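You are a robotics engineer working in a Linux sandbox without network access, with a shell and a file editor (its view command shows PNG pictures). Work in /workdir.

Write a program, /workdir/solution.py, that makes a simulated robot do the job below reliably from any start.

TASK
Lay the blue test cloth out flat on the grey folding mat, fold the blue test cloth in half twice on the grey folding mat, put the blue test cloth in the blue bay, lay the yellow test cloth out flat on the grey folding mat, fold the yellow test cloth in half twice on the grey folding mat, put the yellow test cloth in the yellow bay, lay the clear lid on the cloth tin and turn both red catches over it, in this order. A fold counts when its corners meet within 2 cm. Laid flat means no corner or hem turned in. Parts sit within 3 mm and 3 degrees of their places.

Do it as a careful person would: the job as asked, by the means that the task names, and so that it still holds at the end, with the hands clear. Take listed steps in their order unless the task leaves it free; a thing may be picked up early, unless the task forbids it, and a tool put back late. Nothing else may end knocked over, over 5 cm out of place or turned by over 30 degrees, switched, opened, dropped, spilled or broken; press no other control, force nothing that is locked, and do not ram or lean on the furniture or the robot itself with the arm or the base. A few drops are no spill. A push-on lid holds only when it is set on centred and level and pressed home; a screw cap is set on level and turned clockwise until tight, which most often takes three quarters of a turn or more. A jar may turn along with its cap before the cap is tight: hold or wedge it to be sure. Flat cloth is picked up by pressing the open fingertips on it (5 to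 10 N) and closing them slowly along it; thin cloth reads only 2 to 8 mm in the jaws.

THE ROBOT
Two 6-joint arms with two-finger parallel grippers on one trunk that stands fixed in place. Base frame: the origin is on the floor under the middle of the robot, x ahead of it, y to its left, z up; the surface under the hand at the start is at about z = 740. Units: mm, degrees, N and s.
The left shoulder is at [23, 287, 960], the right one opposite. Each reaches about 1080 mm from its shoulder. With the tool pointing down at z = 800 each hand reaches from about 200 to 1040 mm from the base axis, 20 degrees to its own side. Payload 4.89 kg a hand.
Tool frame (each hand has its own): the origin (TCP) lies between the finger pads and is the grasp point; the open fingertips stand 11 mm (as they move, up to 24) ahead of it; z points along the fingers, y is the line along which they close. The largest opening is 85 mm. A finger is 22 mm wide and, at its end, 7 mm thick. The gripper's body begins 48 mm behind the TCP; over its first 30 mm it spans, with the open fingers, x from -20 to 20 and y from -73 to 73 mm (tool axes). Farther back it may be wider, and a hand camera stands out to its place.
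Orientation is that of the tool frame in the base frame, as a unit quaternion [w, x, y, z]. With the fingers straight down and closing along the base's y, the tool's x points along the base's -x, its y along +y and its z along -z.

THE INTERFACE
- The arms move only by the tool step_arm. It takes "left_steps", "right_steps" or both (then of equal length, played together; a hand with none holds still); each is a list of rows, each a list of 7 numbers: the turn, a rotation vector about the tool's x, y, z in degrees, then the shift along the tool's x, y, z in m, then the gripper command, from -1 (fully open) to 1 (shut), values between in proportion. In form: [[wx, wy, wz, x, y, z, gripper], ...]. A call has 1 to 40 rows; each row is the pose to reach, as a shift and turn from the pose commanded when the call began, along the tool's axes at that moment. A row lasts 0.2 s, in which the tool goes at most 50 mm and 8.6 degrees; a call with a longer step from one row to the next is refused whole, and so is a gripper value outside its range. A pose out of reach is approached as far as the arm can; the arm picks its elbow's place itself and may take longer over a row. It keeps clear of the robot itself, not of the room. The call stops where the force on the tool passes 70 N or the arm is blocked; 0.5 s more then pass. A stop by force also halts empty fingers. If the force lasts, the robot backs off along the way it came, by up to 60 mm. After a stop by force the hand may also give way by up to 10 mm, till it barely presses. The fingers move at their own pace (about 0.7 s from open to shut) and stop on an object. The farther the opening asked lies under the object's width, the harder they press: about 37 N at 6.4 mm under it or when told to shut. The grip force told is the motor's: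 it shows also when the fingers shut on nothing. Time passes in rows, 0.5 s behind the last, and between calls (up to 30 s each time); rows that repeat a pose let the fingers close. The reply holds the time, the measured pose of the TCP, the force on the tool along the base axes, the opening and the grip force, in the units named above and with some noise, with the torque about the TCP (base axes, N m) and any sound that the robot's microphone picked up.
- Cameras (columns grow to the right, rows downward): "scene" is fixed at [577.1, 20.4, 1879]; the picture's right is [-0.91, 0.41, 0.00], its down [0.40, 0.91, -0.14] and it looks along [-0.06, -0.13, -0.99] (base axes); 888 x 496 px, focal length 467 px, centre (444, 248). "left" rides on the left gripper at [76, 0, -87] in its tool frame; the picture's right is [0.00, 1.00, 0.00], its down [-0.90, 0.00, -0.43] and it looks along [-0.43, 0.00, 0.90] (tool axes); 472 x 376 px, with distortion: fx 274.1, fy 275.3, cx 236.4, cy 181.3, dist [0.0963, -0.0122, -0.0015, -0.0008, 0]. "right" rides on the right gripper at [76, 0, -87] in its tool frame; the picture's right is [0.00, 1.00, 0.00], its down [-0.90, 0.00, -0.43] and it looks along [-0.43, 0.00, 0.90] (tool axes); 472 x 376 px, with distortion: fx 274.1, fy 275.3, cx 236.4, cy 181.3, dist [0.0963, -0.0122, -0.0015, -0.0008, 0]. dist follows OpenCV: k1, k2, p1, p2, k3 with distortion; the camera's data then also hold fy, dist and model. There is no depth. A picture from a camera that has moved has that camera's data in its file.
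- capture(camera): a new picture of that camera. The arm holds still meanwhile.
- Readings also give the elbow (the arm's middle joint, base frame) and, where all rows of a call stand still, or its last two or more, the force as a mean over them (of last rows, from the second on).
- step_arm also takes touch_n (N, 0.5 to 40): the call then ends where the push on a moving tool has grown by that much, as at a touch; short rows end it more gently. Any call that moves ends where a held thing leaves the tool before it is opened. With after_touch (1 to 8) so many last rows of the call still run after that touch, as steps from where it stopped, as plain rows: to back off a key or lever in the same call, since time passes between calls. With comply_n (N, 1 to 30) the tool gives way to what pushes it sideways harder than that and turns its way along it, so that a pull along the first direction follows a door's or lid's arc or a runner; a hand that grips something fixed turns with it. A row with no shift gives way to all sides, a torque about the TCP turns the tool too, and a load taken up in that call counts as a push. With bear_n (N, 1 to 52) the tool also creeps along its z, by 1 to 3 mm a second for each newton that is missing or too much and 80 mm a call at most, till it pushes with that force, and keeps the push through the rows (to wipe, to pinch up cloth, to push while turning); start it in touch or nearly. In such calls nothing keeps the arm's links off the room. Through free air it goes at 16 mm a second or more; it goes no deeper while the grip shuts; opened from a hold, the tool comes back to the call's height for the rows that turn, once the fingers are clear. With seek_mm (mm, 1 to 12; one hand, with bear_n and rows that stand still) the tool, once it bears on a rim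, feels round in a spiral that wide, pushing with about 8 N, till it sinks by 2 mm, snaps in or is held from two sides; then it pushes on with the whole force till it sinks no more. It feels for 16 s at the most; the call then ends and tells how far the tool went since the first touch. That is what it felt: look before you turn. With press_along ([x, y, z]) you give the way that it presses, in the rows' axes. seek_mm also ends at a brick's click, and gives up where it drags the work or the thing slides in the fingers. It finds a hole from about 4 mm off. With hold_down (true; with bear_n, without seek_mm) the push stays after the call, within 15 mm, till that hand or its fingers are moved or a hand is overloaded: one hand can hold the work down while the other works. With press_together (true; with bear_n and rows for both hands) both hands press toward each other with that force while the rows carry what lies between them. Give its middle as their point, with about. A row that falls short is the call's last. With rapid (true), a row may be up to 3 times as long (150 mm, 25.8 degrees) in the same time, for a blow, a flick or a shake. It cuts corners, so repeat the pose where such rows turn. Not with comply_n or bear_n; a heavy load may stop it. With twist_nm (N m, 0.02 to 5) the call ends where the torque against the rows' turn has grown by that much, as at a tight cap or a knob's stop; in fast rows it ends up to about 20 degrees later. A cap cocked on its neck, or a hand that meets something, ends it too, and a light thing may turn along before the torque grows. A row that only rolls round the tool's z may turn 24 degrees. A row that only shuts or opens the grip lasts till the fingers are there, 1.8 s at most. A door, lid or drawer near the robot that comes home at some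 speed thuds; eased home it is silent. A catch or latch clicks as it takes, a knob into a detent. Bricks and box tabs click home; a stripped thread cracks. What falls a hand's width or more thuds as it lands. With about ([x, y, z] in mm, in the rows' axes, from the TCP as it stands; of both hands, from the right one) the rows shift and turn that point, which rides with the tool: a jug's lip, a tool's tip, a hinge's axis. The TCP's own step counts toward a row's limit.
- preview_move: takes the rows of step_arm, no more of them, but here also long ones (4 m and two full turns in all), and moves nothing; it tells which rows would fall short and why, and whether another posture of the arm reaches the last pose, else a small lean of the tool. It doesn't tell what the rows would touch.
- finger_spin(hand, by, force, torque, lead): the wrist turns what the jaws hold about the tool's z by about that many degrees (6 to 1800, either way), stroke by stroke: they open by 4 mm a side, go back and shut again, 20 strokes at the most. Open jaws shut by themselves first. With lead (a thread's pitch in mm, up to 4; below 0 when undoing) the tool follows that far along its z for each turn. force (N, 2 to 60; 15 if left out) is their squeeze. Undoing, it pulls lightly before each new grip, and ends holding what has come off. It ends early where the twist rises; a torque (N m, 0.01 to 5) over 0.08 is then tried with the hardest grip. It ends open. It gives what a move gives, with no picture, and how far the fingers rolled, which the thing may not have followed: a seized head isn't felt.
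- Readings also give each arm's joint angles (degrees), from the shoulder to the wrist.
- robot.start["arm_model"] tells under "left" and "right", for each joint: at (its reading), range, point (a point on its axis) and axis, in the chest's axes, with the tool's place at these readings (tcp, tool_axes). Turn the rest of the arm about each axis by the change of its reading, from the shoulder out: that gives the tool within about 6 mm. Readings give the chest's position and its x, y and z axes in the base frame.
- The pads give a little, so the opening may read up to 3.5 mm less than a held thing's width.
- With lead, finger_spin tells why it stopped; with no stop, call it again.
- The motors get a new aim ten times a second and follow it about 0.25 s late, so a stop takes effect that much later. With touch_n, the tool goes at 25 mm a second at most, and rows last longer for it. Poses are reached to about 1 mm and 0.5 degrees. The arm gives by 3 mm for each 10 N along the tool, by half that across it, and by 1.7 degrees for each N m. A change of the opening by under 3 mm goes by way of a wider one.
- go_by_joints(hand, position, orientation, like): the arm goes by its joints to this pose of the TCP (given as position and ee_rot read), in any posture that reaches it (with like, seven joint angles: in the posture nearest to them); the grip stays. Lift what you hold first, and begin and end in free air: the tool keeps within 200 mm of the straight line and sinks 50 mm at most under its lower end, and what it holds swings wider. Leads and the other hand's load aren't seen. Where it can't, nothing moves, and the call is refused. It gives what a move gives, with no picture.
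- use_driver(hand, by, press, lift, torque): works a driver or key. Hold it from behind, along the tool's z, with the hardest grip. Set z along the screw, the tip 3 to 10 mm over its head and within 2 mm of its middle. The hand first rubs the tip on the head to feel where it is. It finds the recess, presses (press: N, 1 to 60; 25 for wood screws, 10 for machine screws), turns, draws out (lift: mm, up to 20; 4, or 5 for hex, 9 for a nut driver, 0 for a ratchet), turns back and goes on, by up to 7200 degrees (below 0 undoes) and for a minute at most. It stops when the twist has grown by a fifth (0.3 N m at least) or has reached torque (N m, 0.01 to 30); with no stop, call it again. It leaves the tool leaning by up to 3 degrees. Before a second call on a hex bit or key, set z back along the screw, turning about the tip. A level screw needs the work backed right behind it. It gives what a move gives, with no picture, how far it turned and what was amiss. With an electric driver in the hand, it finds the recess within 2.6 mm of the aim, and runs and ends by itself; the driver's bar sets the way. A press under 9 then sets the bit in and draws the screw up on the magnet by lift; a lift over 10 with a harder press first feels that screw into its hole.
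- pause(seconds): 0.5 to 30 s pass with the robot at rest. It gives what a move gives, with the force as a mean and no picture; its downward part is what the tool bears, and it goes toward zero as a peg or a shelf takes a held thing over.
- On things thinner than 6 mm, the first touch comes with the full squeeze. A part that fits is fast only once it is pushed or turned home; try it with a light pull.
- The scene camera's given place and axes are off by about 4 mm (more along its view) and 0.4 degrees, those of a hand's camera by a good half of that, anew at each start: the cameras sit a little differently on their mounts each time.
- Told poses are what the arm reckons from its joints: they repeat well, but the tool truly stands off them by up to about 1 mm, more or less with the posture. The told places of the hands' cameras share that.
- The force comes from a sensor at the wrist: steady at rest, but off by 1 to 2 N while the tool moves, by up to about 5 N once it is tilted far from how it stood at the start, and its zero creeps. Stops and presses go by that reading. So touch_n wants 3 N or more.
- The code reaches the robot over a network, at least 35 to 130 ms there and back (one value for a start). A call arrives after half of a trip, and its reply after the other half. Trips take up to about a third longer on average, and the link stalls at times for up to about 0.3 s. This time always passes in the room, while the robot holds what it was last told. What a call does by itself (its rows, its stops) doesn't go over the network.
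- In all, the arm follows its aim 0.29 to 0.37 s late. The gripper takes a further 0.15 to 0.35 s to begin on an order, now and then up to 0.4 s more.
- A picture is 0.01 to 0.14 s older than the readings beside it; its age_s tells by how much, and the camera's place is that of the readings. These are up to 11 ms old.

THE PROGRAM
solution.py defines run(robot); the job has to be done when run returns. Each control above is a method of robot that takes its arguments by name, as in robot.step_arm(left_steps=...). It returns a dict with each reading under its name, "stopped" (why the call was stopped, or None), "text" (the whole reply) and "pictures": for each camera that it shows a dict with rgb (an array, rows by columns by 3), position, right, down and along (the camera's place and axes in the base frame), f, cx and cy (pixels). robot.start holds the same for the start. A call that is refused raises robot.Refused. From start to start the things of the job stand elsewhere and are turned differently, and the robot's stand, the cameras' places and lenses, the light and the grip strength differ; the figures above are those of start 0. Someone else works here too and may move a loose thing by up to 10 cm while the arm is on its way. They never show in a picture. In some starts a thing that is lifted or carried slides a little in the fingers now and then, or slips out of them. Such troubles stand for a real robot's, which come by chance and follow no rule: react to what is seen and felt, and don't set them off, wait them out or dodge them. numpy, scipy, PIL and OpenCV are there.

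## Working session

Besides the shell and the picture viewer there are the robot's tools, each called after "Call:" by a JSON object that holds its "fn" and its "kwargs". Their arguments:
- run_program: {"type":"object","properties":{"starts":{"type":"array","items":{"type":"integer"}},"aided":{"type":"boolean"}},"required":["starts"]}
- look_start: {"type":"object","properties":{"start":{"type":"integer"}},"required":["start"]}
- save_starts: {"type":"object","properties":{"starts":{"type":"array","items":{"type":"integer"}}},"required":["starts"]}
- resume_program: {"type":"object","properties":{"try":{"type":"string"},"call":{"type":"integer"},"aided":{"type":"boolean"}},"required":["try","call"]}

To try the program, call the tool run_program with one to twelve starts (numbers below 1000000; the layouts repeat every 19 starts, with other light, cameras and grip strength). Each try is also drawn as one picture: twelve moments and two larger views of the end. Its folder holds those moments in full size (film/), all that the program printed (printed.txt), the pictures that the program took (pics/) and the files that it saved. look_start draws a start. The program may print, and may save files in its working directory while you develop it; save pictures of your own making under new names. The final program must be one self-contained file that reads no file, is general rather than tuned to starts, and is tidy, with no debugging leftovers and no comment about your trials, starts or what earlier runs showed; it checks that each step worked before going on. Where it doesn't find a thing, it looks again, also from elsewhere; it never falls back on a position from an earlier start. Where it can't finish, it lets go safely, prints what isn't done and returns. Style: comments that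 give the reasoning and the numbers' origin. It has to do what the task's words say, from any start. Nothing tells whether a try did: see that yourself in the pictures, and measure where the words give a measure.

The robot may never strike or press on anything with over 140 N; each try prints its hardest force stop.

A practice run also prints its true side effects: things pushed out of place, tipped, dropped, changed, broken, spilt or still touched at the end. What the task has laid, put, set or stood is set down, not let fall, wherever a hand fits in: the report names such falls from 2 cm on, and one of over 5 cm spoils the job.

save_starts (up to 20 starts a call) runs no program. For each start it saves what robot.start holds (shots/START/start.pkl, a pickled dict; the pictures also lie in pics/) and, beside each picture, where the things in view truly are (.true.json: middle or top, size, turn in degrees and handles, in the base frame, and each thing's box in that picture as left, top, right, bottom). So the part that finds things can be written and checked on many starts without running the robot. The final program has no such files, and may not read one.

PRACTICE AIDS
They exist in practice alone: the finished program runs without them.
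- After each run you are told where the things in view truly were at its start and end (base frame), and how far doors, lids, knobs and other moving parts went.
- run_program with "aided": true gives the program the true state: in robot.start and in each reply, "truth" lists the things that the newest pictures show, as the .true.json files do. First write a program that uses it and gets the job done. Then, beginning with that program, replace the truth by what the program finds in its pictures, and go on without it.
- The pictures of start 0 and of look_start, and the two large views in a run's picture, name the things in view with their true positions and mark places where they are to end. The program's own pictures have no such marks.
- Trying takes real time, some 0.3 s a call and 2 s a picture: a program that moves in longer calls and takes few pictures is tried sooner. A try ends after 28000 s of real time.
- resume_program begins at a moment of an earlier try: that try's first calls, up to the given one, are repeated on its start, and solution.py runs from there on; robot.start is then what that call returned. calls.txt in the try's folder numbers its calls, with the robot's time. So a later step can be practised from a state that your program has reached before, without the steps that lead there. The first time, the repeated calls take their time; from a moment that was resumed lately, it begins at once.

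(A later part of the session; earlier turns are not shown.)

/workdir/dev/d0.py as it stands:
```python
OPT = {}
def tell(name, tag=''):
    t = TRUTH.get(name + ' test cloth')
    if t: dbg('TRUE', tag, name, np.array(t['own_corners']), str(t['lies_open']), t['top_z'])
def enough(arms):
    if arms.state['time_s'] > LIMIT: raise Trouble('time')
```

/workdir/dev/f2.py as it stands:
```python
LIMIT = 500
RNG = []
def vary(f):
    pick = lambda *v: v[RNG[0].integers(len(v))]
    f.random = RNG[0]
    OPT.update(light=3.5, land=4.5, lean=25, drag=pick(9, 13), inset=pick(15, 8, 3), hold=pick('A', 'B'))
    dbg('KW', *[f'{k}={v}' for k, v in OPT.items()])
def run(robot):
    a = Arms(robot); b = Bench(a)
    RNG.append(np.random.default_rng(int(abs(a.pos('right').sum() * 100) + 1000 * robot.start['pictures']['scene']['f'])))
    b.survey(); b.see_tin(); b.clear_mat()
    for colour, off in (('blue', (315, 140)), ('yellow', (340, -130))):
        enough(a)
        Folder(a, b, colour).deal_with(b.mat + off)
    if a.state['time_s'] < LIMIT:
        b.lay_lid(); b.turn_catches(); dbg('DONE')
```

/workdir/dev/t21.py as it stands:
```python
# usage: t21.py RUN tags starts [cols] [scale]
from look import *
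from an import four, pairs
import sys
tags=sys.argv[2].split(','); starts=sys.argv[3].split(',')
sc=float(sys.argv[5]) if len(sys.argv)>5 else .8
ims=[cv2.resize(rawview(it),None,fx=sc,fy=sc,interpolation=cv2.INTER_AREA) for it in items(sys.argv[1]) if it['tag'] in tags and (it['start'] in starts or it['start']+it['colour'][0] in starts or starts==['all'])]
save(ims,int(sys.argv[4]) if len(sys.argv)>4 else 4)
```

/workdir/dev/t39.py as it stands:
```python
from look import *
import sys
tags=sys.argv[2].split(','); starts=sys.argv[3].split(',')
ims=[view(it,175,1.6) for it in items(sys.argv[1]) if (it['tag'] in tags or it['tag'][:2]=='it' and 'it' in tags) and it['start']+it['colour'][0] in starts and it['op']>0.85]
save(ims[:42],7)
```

View /workdir/dev/v/s.jpg

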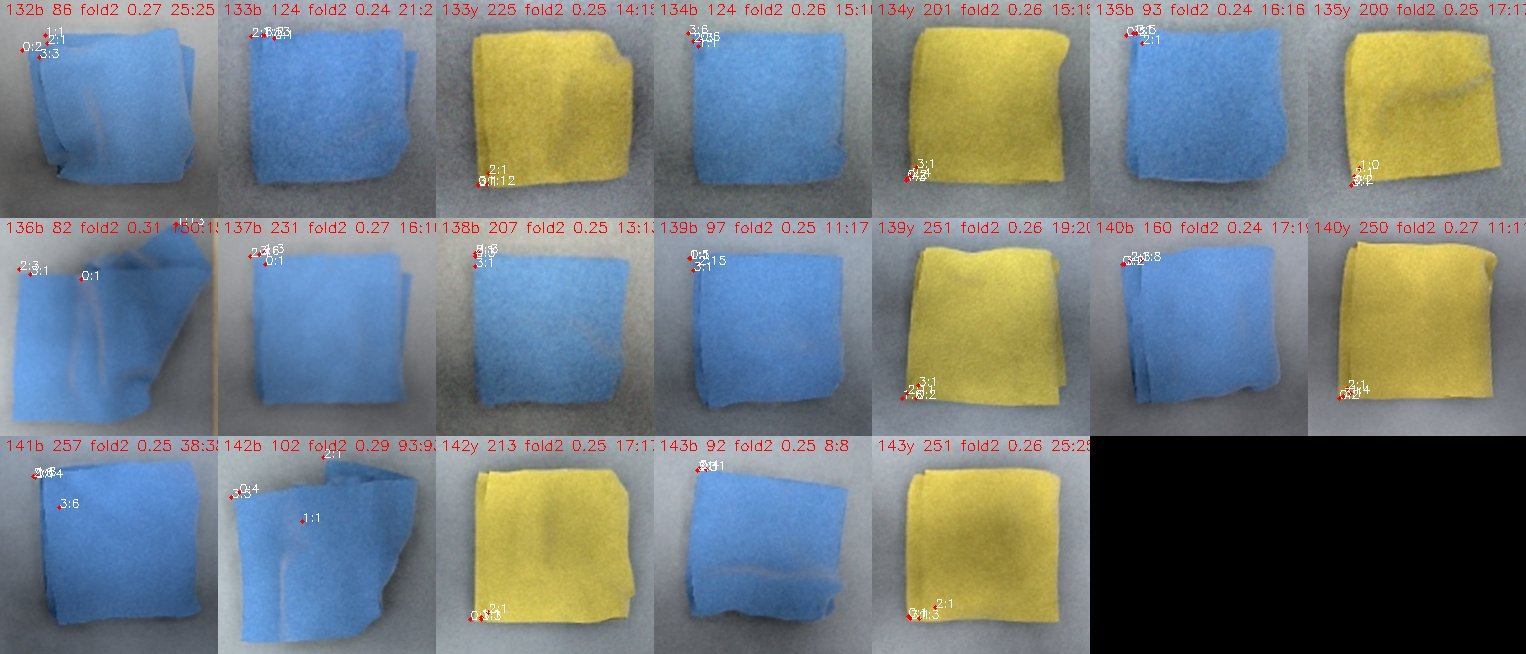

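```bash
cd /workdir/dev; python3 t21.py 064 carry all 7 0.47
```

```text
19
```

View /workdir/dev/v/s.jpg

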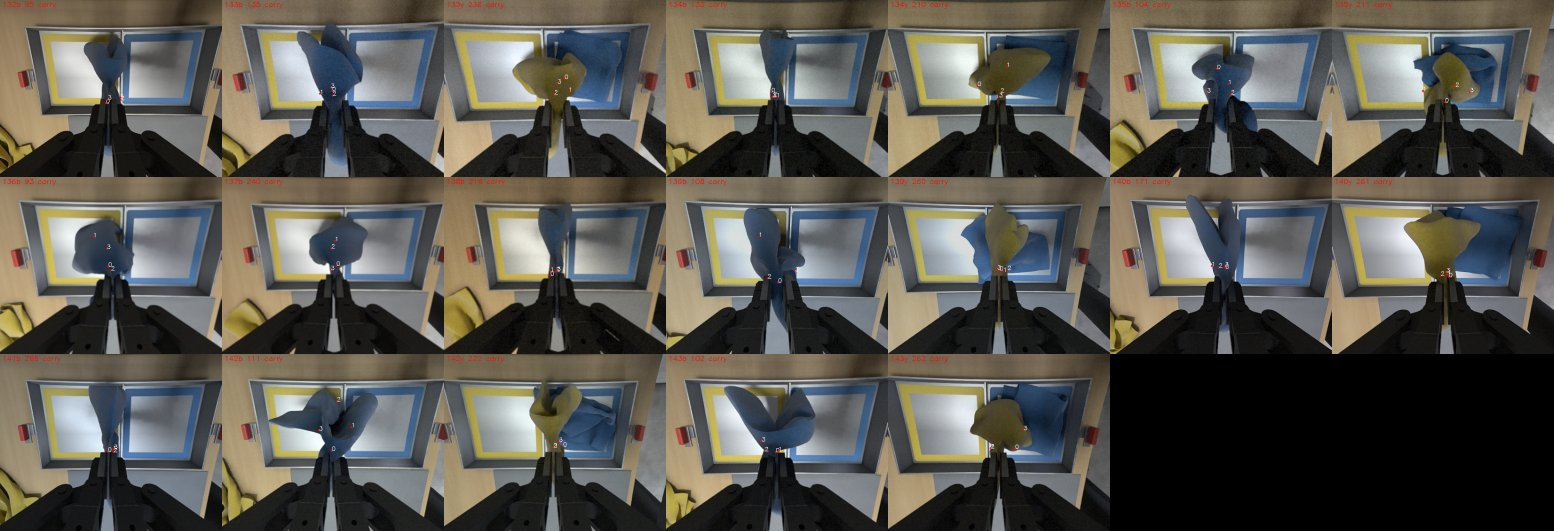

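```bash
cd /workdir/dev; for s in 135 141 143; do grep -B7 "STOP.*limit" ../runs/064_start$s/log.txt | cut -c1-230; echo; done; python3 t39.py 064 smooth,iron 132y,134b,135y,137b,138b,140b,141b,143y
```

```text
[157 1308s t=353.6] step_arm 10  l:[387.7, 7.2, 790.7] F[-0.6, 0.6, -0.2] T[-0.09, -0.08] g11.9/0.0 r:[375.7, -156.6, 792.9] F[0.3, 0.1, 0.1] T[-0.01, 0.03] g12.4/0.0
[158 1314s t=355.3] step_arm 5  l:[386.7, 7.2, 768.1] F[-0.4, 1.3, -0.4] T[-0.17, -0.05] g11.9/0.0 r:[377.0, -157.6, 767.6] F[0.1, -0.2, 0.0] T[0.01, 0.02] g12.4/0.1
FELT left -0.2
FELT right -0.1
[159 1323s t=356.8] step_arm 3  l:[386.9, 7.1, 767.3] F[0.5, 0.8, 0.6] T[-0.09, -0.05] g11.9/0.0 r:[376.2, -157.6, 768.0] F[-1.1, -1.2, -0.4] T[0.12, -0.08] g12.4/0.3
FELT left 0.8
FELT right -0.5
[160 1330s t=357.9] step_arm 3  l:[386.8, 7.1, 767.3] F[0.3, 1.0, 2.1] T[-0.02, -0.01] g11.9/0.1 r:[376.7, -157.0, 767.5] F[0.5, -0.3, 1.0] T[0.04, 0.01] g12.4/0.0 STOP stopped in row 3 (right hand): the force on the tool passed i

FELT right 11.8
[132 960s t=302.7] step_arm 3  l:[341.5, 7.4, 767.5] F[-0.5, -0.1, 2.7] T[0.11, 0.2] g11.5/0.2 r:[339.2, -160.8, 768.0] F[-0.9, 0.0, 0.6] T[0.01, -0.1] g12.0/0.1
FELT left 3.5
FELT right 0.0
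[133 969s t=305.0] step_arm 3  l:[341.3, 7.1, 767.5] F[-0.4, 0.3, 6.1] T[-0.06, -0.1] g12.0/0.1 r:[339.8, -160.9, 767.6] F[1.1, 0.8, 1.6] T[-0.06, 0.11] g12.0/0.7
FELT left 6.9
FELT right 1.0
[134 976s t=306.8] step_arm 12  l:[338.3, 33.2, 767.5] F[-2.1, 1.4, 5.4] T[0.1, 0.0] g12.3/1.1 r:[335.0, -186.4, 769.2] F[0.0, 0.2, 4.0] T[-0.03, -0.01] g12.0/0.2 STOP stopped in row 7 (right hand): the force on the tool passed it

[181 1559s t=419.9] step_arm 10  l:[398.8, 0.4, 791.8] F[-0.2, 0.0, 0.3] T[0.0, -0.03] g11.6/0.1 r:[382.5, -171.6, 791.6] F[0.8, -0.7, -0.3] T[0.11, 0.11] g12.0/0.0
[182 1564s t=421.7] step_arm 5  l:[398.3, 0.5, 768.2] F[0.0, 0.5, 0.3] T[-0.08, 0.01] g11.6/0.1 r:[381.8, -173.8, 768.1] F[0.4, -0.7, -0.6] T[0.09, 0.07] g12.5/0.1
FELT left 0.0
FELT right -0.3
[183 1572s t=423.3] step_arm 3  l:[398.1, 0.3, 767.7] F[0.4, -0.3, 2.1] T[0.04, -0.06] g11.6/0.0 r:[381.8, -173.7, 767.7] F[0.6, -0.6, -0.1] T[0.04, 0.14] g12.5/0.0
FELT left 1.8
FELT right 0.2
[184 1578s t=424.4] step_arm 3  l:[397.9, 0.4, 767.8] F[-0.3, 0.5, 1.2] T[-0.08, -0.01] g11.6/0.0 r:[382.4, -173.8, 767.9] F[1.0, -1.0, 0.3] T[0.16, 0.11] g12.5/0.0 STOP stopped in row 3 (right hand): the force on the tool passed 

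33
```

View /workdir/dev/v/s.jpg

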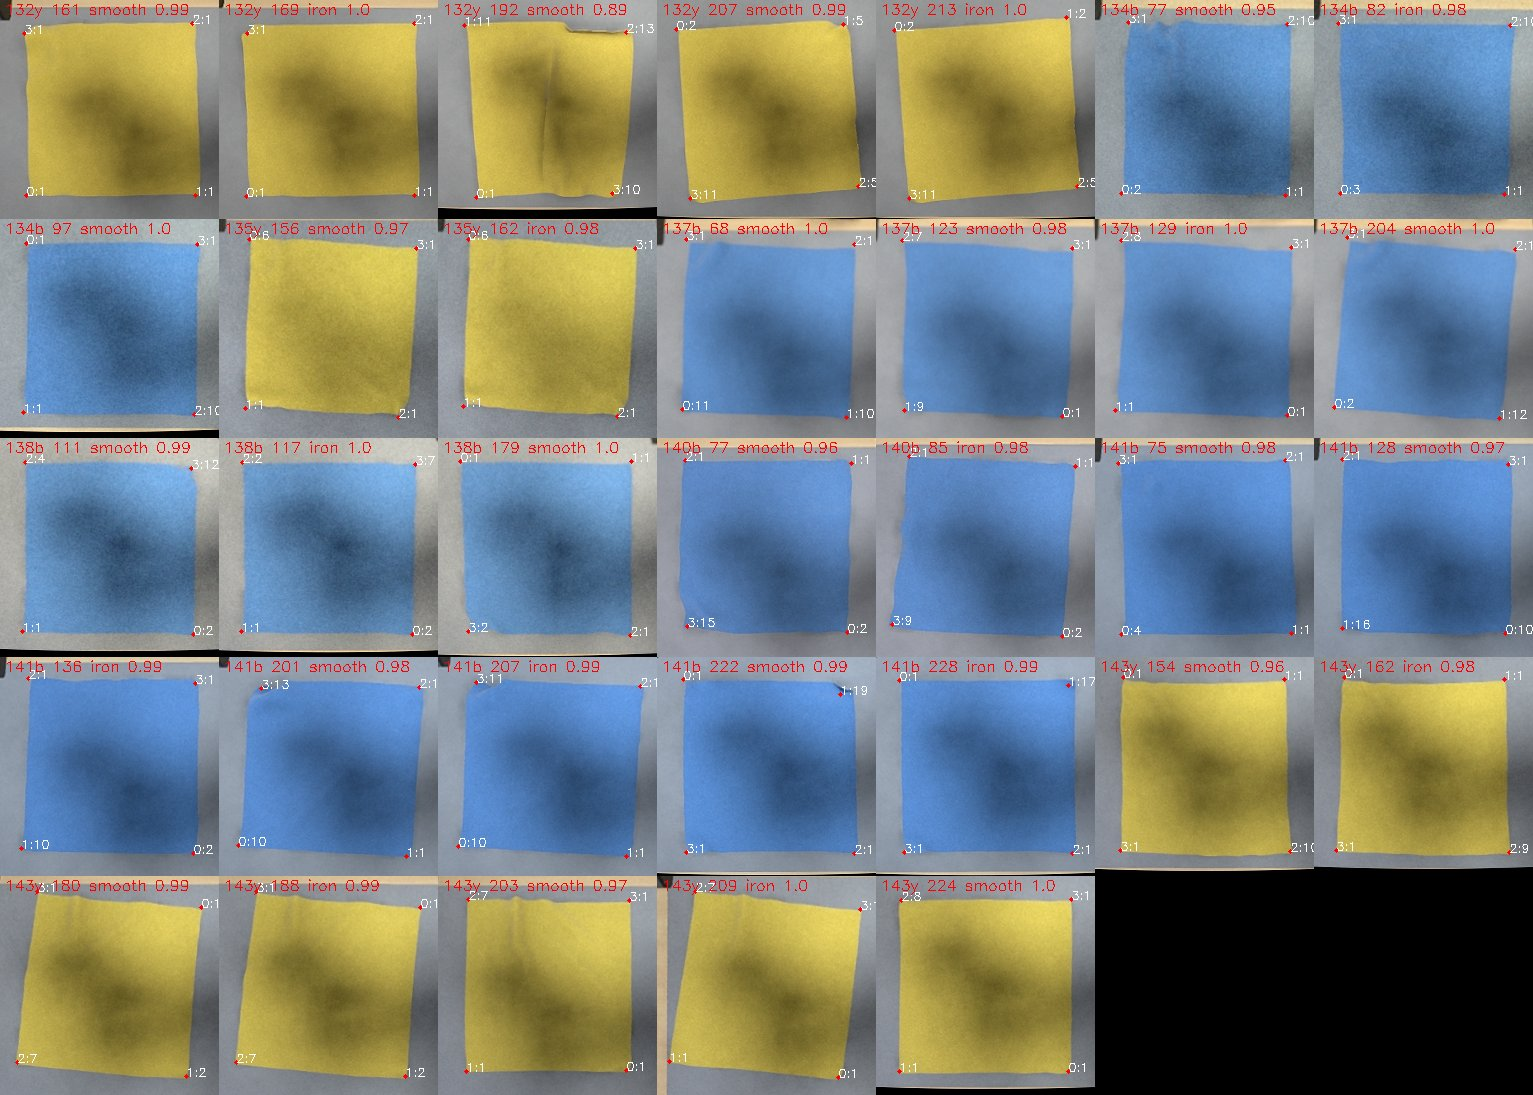

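```bash
cd /workdir/dev; wc -l p1_base.py p2_see.py p3_bench.py p4_cloth.py d0.py f2.py z_log.py; cat p1_base.py
```

```text
  234 p1_base.py
  291 p2_see.py
  240 p3_bench.py
  603 p4_cloth.py
    6 d0.py
   16 f2.py
   46 z_log.py
 1436 total
import itertools

import cv2
import numpy as np
from scipy import ndimage, optimize
from scipy.spatial.transform import Rotation

HANDS = ("left", "right")
SIDE = {"left": 1.0, "right": -1.0}          # sign of y on the hand's own side
OTHER = {"left": "right", "right": "left"}
TABLE_Z = 740.0
MAT_Z = 742.0
UP = np.array([0.0, 0.0, 1.0])


class Trouble(Exception):
    """A step did not work."""


def vec(*values):
    return np.array(values, float)


def at(xy, z):
    return vec(xy[0], xy[1], z)


def norm(v):
    return float(np.linalg.norm(v))


def unit(v):
    return np.asarray(v, float) / max(norm(v), 1e-9)


def heading(v):
    return float(np.degrees(np.arctan2(v[1], v[0])))


def way(degrees):
    return vec(np.cos(np.radians(degrees)), np.sin(np.radians(degrees)))


def left_of(v):
    return vec(-v[1], v[0])


def wrap(degrees, period=360.0):
    return (degrees + period / 2) % period - period / 2


def turn(axis, degrees):
    return Rotation.from_rotvec(unit(axis) * degrees, degrees=True).as_matrix()


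def down(yaw=0.0, lean=None):
    """Tool axes with the fingers down, closing across the heading `yaw`.

    `lean` is a level vector: the fingertips swing that way by its length in degrees.
    """
    axes = turn(UP, yaw) @ np.diag([-1.0, 1.0, -1.0])
    if lean is not None and norm(lean) > 0:
        axes = turn(vec(lean[1], -lean[0], 0), norm(lean)) @ axes
    return axes


def attitude(hand, place, axes):
    """The yaw and lean that give these axes. The yaw is taken on the turn that the wrist can make there.

    The last joint swings 175 degrees either way from the arm's own heading; the arm's plane passes
    through its base axis at (60, 420) and 133 mm beside the tool (arm_model).
    """
    lean = unit(axes[:2, 2]) * np.degrees(np.arccos(np.clip(-axes[2, 2], -1, 1)))
    x = down(0, lean).T @ axes[:, 0]
    reach = place[:2] - vec(60, 420 * SIDE[hand])
    middle = heading(reach) + SIDE[hand] * np.degrees(np.arcsin(133 / max(norm(reach), 200)))
    return middle + wrap(heading((x[0], -x[1])) - middle), lean


def tip_length(gap):
    """How far the fingertips stand ahead of the TCP: 24 mm shut and 11 mm open, on a 57 mm link."""
    return 24.8 - 57.15 * (1 - np.sqrt(1 - (gap / 114.3 - 0.1) ** 2))


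def tips(place, axes, gap, step=None):
    """The way point that puts the fingertips, not the TCP, at this place."""
    return place - axes[:, 2] * tip_length(gap), axes, gap, step


def eye(place, height, yaw=0.0, lean=-10.0):
    """The way point from which a hand's camera, `height` above a place, has it in the part that no finger hides.

    The camera rides at (76, 0, -87) on the tool, and that part's middle lies 16 degrees off the tool's axis.
    """
    axes = down(yaw, way(yaw) * lean)
    ray = down(yaw, way(yaw) * (lean + 16))[:, 2]
    return place + ray * height / ray[2] - axes @ vec(76, 0, -87), axes, 85


class Picture:
    """A camera's picture with its geometry."""

    def __init__(self, data, mount=np.zeros(6)):
        """`mount` corrects the told place (mm) and axes (degrees), both along the camera's own axes."""
        self.data = data
        self.rgb = np.ascontiguousarray(data["rgb"])
        told = np.array([data["right"], data["down"], data["along"]], float)
        self.position = np.array(data["position"], float) + mount[:3] @ told
        self.axes = Rotation.from_rotvec(mount[3:], degrees=True).as_matrix() @ told
        self.matrix = np.array([[data["f"], 0, data["cx"]], [0, data.get("fy", data["f"]), data["cy"]], [0, 0, 1]])
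        self.dist = np.array(data.get("dist", [0] * 5), float)

    def project(self, points):
        local = (np.asarray(points, float) - self.position) @ self.axes.T
        depth = np.maximum(local[..., 2], 1e-3)
        x, y = np.clip(local[..., 0] / depth, -2, 2), np.clip(local[..., 1] / depth, -2, 2)
        k1, k2, p1, p2, k3 = self.dist
        r2 = x * x + y * y
        gain = 1 + r2 * (k1 + r2 * (k2 + r2 * k3))
        u = x * gain + 2 * p1 * x * y + p2 * (r2 + 2 * x * x)
        v = y * gain + 2 * p2 * x * y + p1 * (r2 + 2 * y * y)
        return np.stack([u, v], -1) * np.diag(self.matrix)[:2] + self.matrix[:2, 2]

    def on_plane(self, pixels, z):
        """The level places of the points at height z that these pixels show."""
        pixels = np.asarray(pixels, float)
        flat = cv2.undistortPoints(pixels.reshape(-1, 1, 2), self.matrix, self.dist).reshape(-1, 2)
        rays = np.c_[flat, np.ones(len(flat))] @ self.axes
        places = self.position[:2] + rays[:, :2] * ((z - self.position[2]) / rays[:, 2:])
        return places.reshape(pixels.shape)


class Arms:
    """Absolute moves of one or both hands, on top of step_arm's relative rows."""

    def __init__(self, robot):
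        self.robot = robot
        self.state = dict(robot.start)
        self.order = {h: 0.0 if self.gap(h) < 10 else min(85.0, round(self.gap(h))) for h in HANDS}
        self.aim = {h: None for h in HANDS}
        self.mount = {camera: np.zeros(6) for camera in (*HANDS, "scene")}

    def note(self, reply):
        self.state.update(reply)
        return reply

    def pos(self, hand):
        return np.array(self.state[hand + "_position"], float)

    def rot(self, hand):
        w, x, y, z = self.state[hand + "_ee_rot"]
        return Rotation.from_quat([x, y, z, w]).as_matrix()

    def gap(self, hand):
        return self.state[hand + "_finger_gap"]

    def force(self, hand):
        return np.array(self.state[hand + "_ft_force"], float)

    def look(self, camera):
        return Picture(self.note(self.robot.capture(camera=camera))["pictures"][camera], self.mount[camera])

    def origin(self, hand, pressed):
        """The pose that rows count from. A hand that presses stands off its aim, so the aim is used then."""
        return self.aim[hand] if pressed and self.aim[hand] else (self.pos(hand), self.rot(hand))

    def play(self, poses, pressed=False, **options):
        """Run absolute poses (place, axes, gap), one a row; False if the call ended early."""
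        for first in range(0, len(next(iter(poses.values()))), 40):
            rows = {}
            for hand, chunk in poses.items():
                place, axes = self.origin(hand, pressed)
                rows[hand + "_steps"] = [
                    [*Rotation.from_matrix(axes.T @ r).as_rotvec(degrees=True), *(axes.T @ (p - place) / 1000), 1 - g / 42.5]
                    for p, r, g in chunk[first:first + 40]]
            reply = self.note(self.robot.step_arm(**rows, **options))
            ends = {hand: chunk[first:first + 40][-1] for hand, chunk in poses.items()}
            done = not reply["stopped"] and all(norm(self.pos(h) - end[0]) < 10 for h, end in ends.items())
            for hand, end in ends.items():
                self.order[hand], self.aim[hand] = end[2], end[:2] if done else None
            if not done:
                return False
        return True

    def move(self, paths, step=45.0, pressed=False, **options):
        """Take the hands together through way points (place, axes, gap, mm a row); None keeps a value."""
        now = {h: (*self.origin(h, pressed), self.order[h]) for h in paths}
        poses = {h: [] for h in paths}
        for index in range(max(len(path) for path in paths.values())):
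            legs, count = {}, 1
            for hand, path in paths.items():
                point = (tuple(path[index]) if index < len(path) else ()) + (None,) * 4
                goal = tuple(old if new is None else new for old, new in zip(now[hand], point))
                ends = [np.r_[place, np.hstack(attitude(hand, place, axes))] for place, axes, _ in (now[hand], goal)]
                leg = ends[1] - ends[0]
                # A row may hold 50 mm and 8.6 degrees.
                count = max(count, int(np.ceil(norm(leg[:3]) / (point[3] or step))), int(np.ceil((abs(leg[3]) + norm(leg[4:])) / 8.3)))
                legs[hand] = goal, ends
            for hand, (goal, ends) in legs.items():
                poses[hand] += [(row[:3], down(row[3], row[4:]), goal[2]) for row in np.linspace(*ends, count + 1)[1:]]
                now[hand] = goal
        return self.play(poses, pressed, **options)

    def go(self, hand, place=None, axes=None, gap=None, **options):
        return self.move({hand: [(place, axes, gap)]}, **options)

    def view(self, hand, pose, **others):
        """Go to a pose and look. A picture may be 0.14 s older than its pose, so the hand first comes to rest."""
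        self.move({hand: [pose, (), ()], **{other: [point] for other, point in others.items()}})
        return self.look(hand)

    def strain(self, hand, path):
        """Degrees by which a path comes too near the stretched elbow or the wrist's end stop; 0 if it is easy."""
        model = self.robot.start["arm_model"][hand]
        points, axes, known = (np.array(model[key], float) for key in ("point", "axis", "at"))
        joints = np.array(self.state[hand + "_joint angles"], float)
        worst = 0.0
        for place, goal, *_ in path:
            # Newton steps from the last posture follow the same branch as the moving arm.
            for _ in range(25):
                rot, shift, columns = np.eye(3), np.array(self.state["chest position"], float), []
                for point, axis, step in zip(points, axes, Rotation.from_rotvec(axes * (joints - known)[:, None], degrees=True).as_matrix()):
                    columns.append((rot @ point + shift, rot @ axis))
                    rot, shift = rot @ step, shift + rot @ (point - step @ point)
                tcp = rot @ model["tcp"] + shift
                error = np.r_[(place - tcp) / 300, Rotation.from_matrix(goal @ (rot @ np.transpose(model["tool_axes"])).T).as_rotvec()]
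                if norm(error) < 0.005:
                    break
                through, about = np.array(columns).transpose(1, 0, 2)
                jacobian = np.c_[np.cross(about, tcp - through) / 300, about].T
                change = jacobian.T @ np.linalg.solve(jacobian @ jacobian.T + 0.002 * np.eye(6), error)
                joints += np.degrees(change) * min(1.0, 0.6 / norm(change))
            worst = max(worst, 18 - joints[3], abs(joints[6]) - 167, 300 * norm(error) - 2)
        return worst
```

```bash
cd /workdir/dev; cat p2_see.py
```

```text
# Sizes and heights of the things, in mm, as measured in the hand cameras' pictures and by touch.
MAT_SIZE = (366, 476)
RIM_SIZE, RIM_Z = (350, 170), 744.0          # the grey rim under the lid's plate; it sinks into the tin
HANDLE = (60, 18)
SEATED_HANDLE_Z = 802.0                      # the handle's mid-height with the lid on the tin
KNOB_SPAN, KNOB_Z = 384.0, 804.0
KNOB_OFFSET = 3.0                            # a knob's middle lies off its pivot, toward its tongue


class Plan:
    """A picture redrawn as seen from above on the level plane z: columns run along x, rows along y."""

    def __init__(self, picture, centre, half, z=MAT_Z, mm=1.0, grey=(1.0, 1.0, 1.0)):
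        self.origin, self.mm = np.asarray(centre[:2], float) - half, mm
        x, y = np.meshgrid(*[self.origin[i] + np.arange(0, 2 * half[i], mm) for i in (0, 1)])
        pixels = picture.project(np.stack([x, y, np.full_like(x, z)], -1)).astype(np.float32)
        height, width = picture.rgb.shape[:2]
        self.seen = np.all((pixels >= 1) & (pixels <= (width - 2, height - 2)), -1)
        # A hand camera's open fingers fill the lower corners of its picture and its palm the lower rim.
        across, low = np.moveaxis((pixels - picture.matrix[:2, 2]) / picture.matrix[0, 0], -1, 0)
        self.seen &= (low < 0.62) & ((np.abs(across) < 0.32) | (low < 0.10 + 0.65 * np.maximum(0, np.abs(across) - 0.47)))
        rgb = cv2.GaussianBlur(picture.rgb.astype(np.float32), (0, 0), 0.6) * (np.mean(grey) / np.float32(grey))
        self.rgb = cv2.remap(rgb.astype(np.float32), pixels[..., 0], pixels[..., 1], cv2.INTER_LINEAR)
        self.xy = np.stack([x, y], -1)
        # Log ratios against green do not change with shade; the offset calms the noise in the dark.
        logs = np.log(self.rgb + 6)
        self.red, self.blue = logs[..., 0] - logs[..., 1], logs[..., 2] - logs[..., 1]
        self.light = logs.mean(-1)

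    def places(self, pixels):
        return self.origin + np.asarray(pixels, float) * self.mm

    def sample(self, image, places):
        pixels = (np.asarray(places, float) - self.origin) / self.mm
        return ndimage.map_coordinates(image.astype(np.float32), [pixels[..., 1], pixels[..., 0]], order=1)

    def dark_lines(self, width):
        """How much darker each place is than what lies on both sides of it, within that many mm."""
        light = np.where(self.seen, self.light, 0).astype(np.float32)
        return cv2.morphologyEx(light, cv2.MORPH_BLACKHAT, disc(width / self.mm)) * self.seen

    def cloth_colour(self, colour):
        """About 1 on that cloth and 0 or less on mat and wood.

        Against grey, (red, blue) is (-0.3, 0.35) on the blue cloth, (0.16, -0.75) on the yellow one
        and (0.2, -0.33) on wood.
        """
        if colour == "blue":
            return (self.blue - self.red) / 0.7
        return (-self.blue - 1.5 * self.red) / 0.5


def blobs(mask, least):
    """The connected parts of a mask with at least that many pixels, largest first."""
    count, labels, stats, _ = cv2.connectedComponentsWithStats(mask.astype(np.uint8))
    order = sorted(range(1, count), key=lambda i: -stats[i, cv2.CC_STAT_AREA])
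    return [labels == i for i in order if stats[i, cv2.CC_STAT_AREA] >= least]


def disc(size):
    return cv2.getStructuringElement(cv2.MORPH_ELLIPSE, (int(size) | 1,) * 2)


def tidy(mask, close, open_):
    mask = cv2.morphologyEx(mask.astype(np.uint8), cv2.MORPH_OPEN, disc(open_))
    return ndimage.binary_fill_holes(cv2.morphologyEx(mask, cv2.MORPH_CLOSE, disc(close)))


def cross(a, b):
    return a[..., 0] * b[..., 1] - a[..., 1] * b[..., 0]


class Box:
    """A level rectangle: its centre, the heading of its length, and its length and width."""

    def __init__(self, centre, yaw, size):
        self.centre, self.yaw, self.size = np.asarray(centre, float), float(yaw), np.asarray(size, float)

    def normals(self, sides):
        return way(self.yaw + 90 * sides).T

    def corners(self):
        return cv2.boxPoints((tuple(self.centre), tuple(self.size), self.yaw)).astype(float)

    def outside(self, places):
        """How far places lie beyond the sides; below 0 inside."""
        return (np.abs((places - self.centre) @ turn(UP, self.yaw)[:2, :2]) - self.size / 2).max(-1)

    def misfit(self, places, sides):
        return ((places - self.centre) * self.normals(sides)).sum(1) - self.size[sides % 2] / 2

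    def trace(self, plan, image, reach, least, order):
        """Places within `reach` of the sides where the image (order 0) or its outward slope (order 1) peaks."""
        sides = np.repeat(np.arange(4), 30)
        normals = self.normals(sides)
        along = np.tile(np.linspace(-0.46, 0.46, 30), 4) * self.size[1 - sides % 2]
        feet = self.centre + normals * self.size[sides % 2, None] / 2 + self.normals(sides + 1) * along[:, None]
        lines = feet[:, None] + normals[:, None] * np.arange(-reach, reach, 0.25)[:, None]
        profiles = ndimage.gaussian_filter1d(plan.sample(image, lines), 6, axis=1, order=order) * 4 ** order
        good = (profiles.max(1) > least) & (plan.sample(plan.seen, lines).min(1) > 0.9)
        return lines[np.arange(len(lines)), profiles.argmax(1)][good], sides[good]

    def fitted(self, places, sides):
        """The rectangle that fits the traced places best, and how many of each side's agree with it.

        A camera's scale may be off by a percent or two, so the size may give that much.
        """
        def box(values):
            return Box(values[:2], values[2], self.size * (1 + values[3] / 100))

        best = box(optimize.least_squares(lambda v: np.r_[box(v).misfit(places, sides), v[3]],
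                                          [*self.centre, self.yaw, 0], loss="soft_l1").x)
        return best, np.bincount(sides[np.abs(best.misfit(places, sides)) < 3], minlength=4)


def best_box(plan, image, size, rings, yaws):
    """Where a pattern of nested rectangles (growth in mm, weight) matches a plan's image best."""
    half = int(np.hypot(*size) / 2 / plan.mm) + 6
    best = -np.inf, None
    for yaw in yaws:
        pattern = np.zeros((2 * half + 1,) * 2, np.float32)
        for growth, weight in rings:
            ring = Box((half, half), yaw, (np.asarray(size) + growth) / plan.mm).corners()
            cv2.polylines(pattern, [np.int32(ring * 16)], True, weight, shift=4)
        score = cv2.filter2D(image.astype(np.float32), -1, pattern / np.abs(pattern).sum(), borderType=cv2.BORDER_CONSTANT)
        _, most, _, pixel = cv2.minMaxLoc(score)
        if most > best[0]:
            best = most, Box(plan.places(pixel), yaw, size)
    return best[1]


def mat_edges(picture, mat):
    """Places on the mat's edges near this guess: outward, grey gives way to wood there."""
    plan = Plan(picture, mat.centre, mat.size / 2 + 40)
    return mat.trace(plan, plan.red - plan.blue, 12, 0.02, 1)


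def find_mat(picture):
    plan = Plan(picture, picture.position, vec(480, 480), mm=3)
    # Clipping keeps the strong colours of the cloths and the tin's frames from outweighing the wood.
    wood = plan.red - plan.blue
    wood = np.clip(wood - np.median(wood[plan.seen]), -0.5, 0.5) * plan.seen
    guess = best_box(plan, wood, MAT_SIZE, ((8, 1), (-8, -1)), np.arange(-6, 6.1, 1.5))
    mat, support = guess.fitted(*mat_edges(picture, guess))
    return mat if np.sort(support)[1] >= 12 else None


def find_lid(picture, centre, half):
    """The lid on the table, by its rim: the clear plate hardly shows, and the handle may shine like the mat."""
    plan = Plan(picture, centre, half, z=RIM_Z, mm=2)
    lines = cv2.GaussianBlur(np.minimum(plan.dark_lines(14), 0.2), (0, 0), 1.2)
    guess = best_box(plan, lines, RIM_SIZE, ((0, 2), (-24, -1), (24, -1)), np.arange(-90, 90, 2.0))
    plan = Plan(picture, guess.centre, vec(220, 220), z=RIM_Z)
    lid, support = guess.fitted(*guess.trace(plan, plan.dark_lines(14), 8, 0.03, 0))
    return lid if np.sort(support)[1] >= 10 and support.sum() >= 60 else None


def block(plan, picture, mask, z, height):
    """Centre, heading, length and width of the upright block at mid-height z that has this silhouette."""
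    places = plan.xy[mask]
    centre = places.mean(0)
    # Seen from the side, the block's height smears the silhouette along the line of sight.
    smear = (centre - picture.position[:2]) / (picture.position[2] - z) * height
    spreads, axes = np.linalg.eigh(np.cov(places.T) - np.outer(smear, smear) / 12)
    return Box(centre, wrap(heading(axes[:, 1]), 180), np.sqrt(12 * np.abs(spreads[::-1])))


class Catch:
    """A catch as its knob shows it. Open, the tongue points to the mat; `sense` is the way that it turns to shut."""

    def __init__(self, knob, sense, tin_yaw):
        self.sense = sense
        self.angle = wrap(sense * (knob.yaw - tin_yaw - 90) - 45, 180) + 45
        self.pivot = knob.centre - KNOB_OFFSET * way(tin_yaw + 90 + sense * self.angle)


def find_catches(picture, grey):
    """The front and the back catch, or None."""
    plan = Plan(picture, picture.position, vec(420, 420), z=KNOB_Z, grey=grey)
    # Against grey the knobs have a red ratio near 1; wood and yellow stay under 0.3.
    knobs = [block(plan, picture, mask, KNOB_Z, 16) for mask in blobs((plan.red > 0.5) & plan.seen, 120)[:4]]
    for front in knobs:
        for back in knobs:
            span = back.centre - front.centre
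            if span[0] > 0 and abs(norm(span) - KNOB_SPAN) < 15:
                return Catch(front, -1, heading(span)), Catch(back, 1, heading(span))
    return None


def find_handles(picture):
    """Black bars of the size of the lid's handle, placed as if the lid lay on the tin."""
    plan = Plan(picture, picture.position[:2] - vec(0, 160), vec(300, 230), z=SEATED_HANDLE_Z, mm=1.0)
    bars = [block(plan, picture, mask, SEATED_HANDLE_Z, 26) for mask in blobs(tidy(plan.dark_lines(45) > 0.5, 9, 3), 500)]
    return [bar for bar in bars if 45 < bar.size[0] < 72 and bar.size[1] < 36]


def locate_handle(first, second):
    """The middle of the handle in space and its heading, from two pictures; None if they show none."""
    for one in find_handles(first):
        for two in find_handles(second):
            rays = [at(bar.centre, SEATED_HANDLE_Z) - seen.position for bar, seen in ((one, first), (two, second))]
            lengths = np.linalg.lstsq(np.c_[rays[0], -rays[1]], second.position - first.position, rcond=None)[0]
            ends = [seen.position + length * ray for seen, length, ray in zip((first, second), lengths, rays)]
            if norm(ends[0] - ends[1]) < 5 and 752 < ends[0][2] < 845:
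                return (ends[0] + ends[1]) / 2, one.yaw + wrap(two.yaw - one.yaw, 180) / 2
    return None


class Corner:
    """A jutting point of an outline: its tip, the way into the cloth, its angle and its two straight edges."""

    def __init__(self, index, tip, inward, angle, edges):
        self.index, self.tip, self.inward, self.angle, self.edges = index, tip, inward, angle, edges


class Outline:
    """The rim of a cloth as seen from above, counterclockwise, a point every 2 mm."""

    def __init__(self, plan, mask):
        pixels = max(cv2.findContours(mask.astype(np.uint8), cv2.RETR_EXTERNAL, cv2.CHAIN_APPROX_NONE)[0], key=len)[:, 0]
        points = ndimage.gaussian_filter1d(plan.places(pixels), 2.0, axis=0, mode="wrap")
        if cross(points, np.roll(points, -1, 0)).sum() < 0:
            points = points[::-1]
        ring = np.vstack([points, points[:1]])
        along = np.r_[0, np.cumsum(np.linalg.norm(np.diff(ring, axis=0), axis=1))]
        self.points = np.stack([np.interp(np.arange(0, along[-1], 2.0), along, ring[:, i]) for i in (0, 1)], -1)
        self.area = mask.sum() * plan.mm ** 2
        self.centre = plan.xy[mask].mean(0)
        self.whole = bool(plan.seen[ndimage.binary_dilation(mask, iterations=3)].all()
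                          and not (mask[[0, -1]].any() or mask[:, [0, -1]].any()))
        self.corners = self.find_corners()

    def arc(self, first, last):
        return self.points[np.arange(first, last + np.sign(last - first), np.sign(last - first)) % len(self.points)]

    def depth(self, place):
        """How far a place lies inside the rim."""
        return cv2.pointPolygonTest(self.points.astype(np.float32), tuple(map(float, place)), True)

    def nearest(self, place):
        return int(np.argmin(np.linalg.norm(self.points - place, axis=1)))

    def quad(self):
        """The corners of the four straight sides that fit the rim: near left, near right, far right, far left."""
        centre, _, yaw = cv2.minAreaRect(self.points.astype(np.float32))
        lines = []
        for side in range(4):
            outward = way(wrap(yaw, 90) + 90 + 90 * side)
            out, along = (self.points - centre) @ outward, (self.points - centre) @ left_of(outward)
            chosen = (out > 0.6 * out.max()) & (np.abs(along) < 0.8 * np.abs(along).max())
            slope, offset = np.polyfit(along[chosen], out[chosen], 1) if chosen.sum() > 5 else (0, out.max())
            lines.append((outward - np.clip(slope, -0.5, 0.5) * left_of(outward), offset))
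        return np.array([centre + np.linalg.solve(*zip(lines[i], lines[(i + 1) % 4])) for i in range(4)])

    def flaws(self):
        """The quad's side lengths, how far the rim strays from each side, and how much of each corner is missing."""
        quad = self.quad()
        ahead = np.roll(quad, -1, 0)
        strays = [max(abs(self.depth(start + share * (end - start))) for share in np.linspace(0.1, 0.9, 25)) for start, end in zip(quad, ahead)]
        return np.linalg.norm(ahead - quad, axis=1), np.array(strays), np.array([-self.depth(corner) for corner in quad])

    def angles(self, span):
        ahead, behind = (np.roll(self.points, -k, 0) - self.points for k in (span, -span))
        return np.degrees(np.arctan2(cross(ahead, behind), (ahead * behind).sum(1))) % 360

    def straight(self, index, sense):
        """How far the rim runs from a corner, one way, before it bends by more than 3 mm."""
        length = 0.0
        for count in range(8, len(self.points) // 2, 2):
            arc = self.arc(index + 3 * sense, index + count * sense)
            if np.abs(cross(arc - arc[0], unit(arc[-1] - arc[0]))).max() > 3 + 0.015 * count:
                break
            length = norm(arc[-1] - self.points[index])
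        return length

    def find_corners(self):
        sharp = 0.6 * self.angles(8) + 0.4 * self.angles(16)
        corners = []
        for index in np.flatnonzero((sharp == ndimage.minimum_filter1d(sharp, 21, mode="wrap")) & (sharp < 150)):
            ways = [unit(np.diff(self.arc(index + 3 * s, index + 15 * s)[[0, -1]], axis=0)[0]) for s in (1, -1)]
            angle = (heading(ways[1]) - heading(ways[0])) % 360
            corners.append(Corner(index, self.points[index], way(heading(ways[0]) + angle / 2), angle,
                                  [self.straight(index, s) for s in (1, -1)]))
        return corners


def find_cloth(plan, colour, allowed=True):
    """The outline of the largest patch of that colour, or None."""
    found = blobs(tidy((plan.cloth_colour(colour) > 0.45) & plan.seen & allowed, 9, 3), 5000 / plan.mm ** 2)
    return Outline(plan, found[0]) if found else None
```

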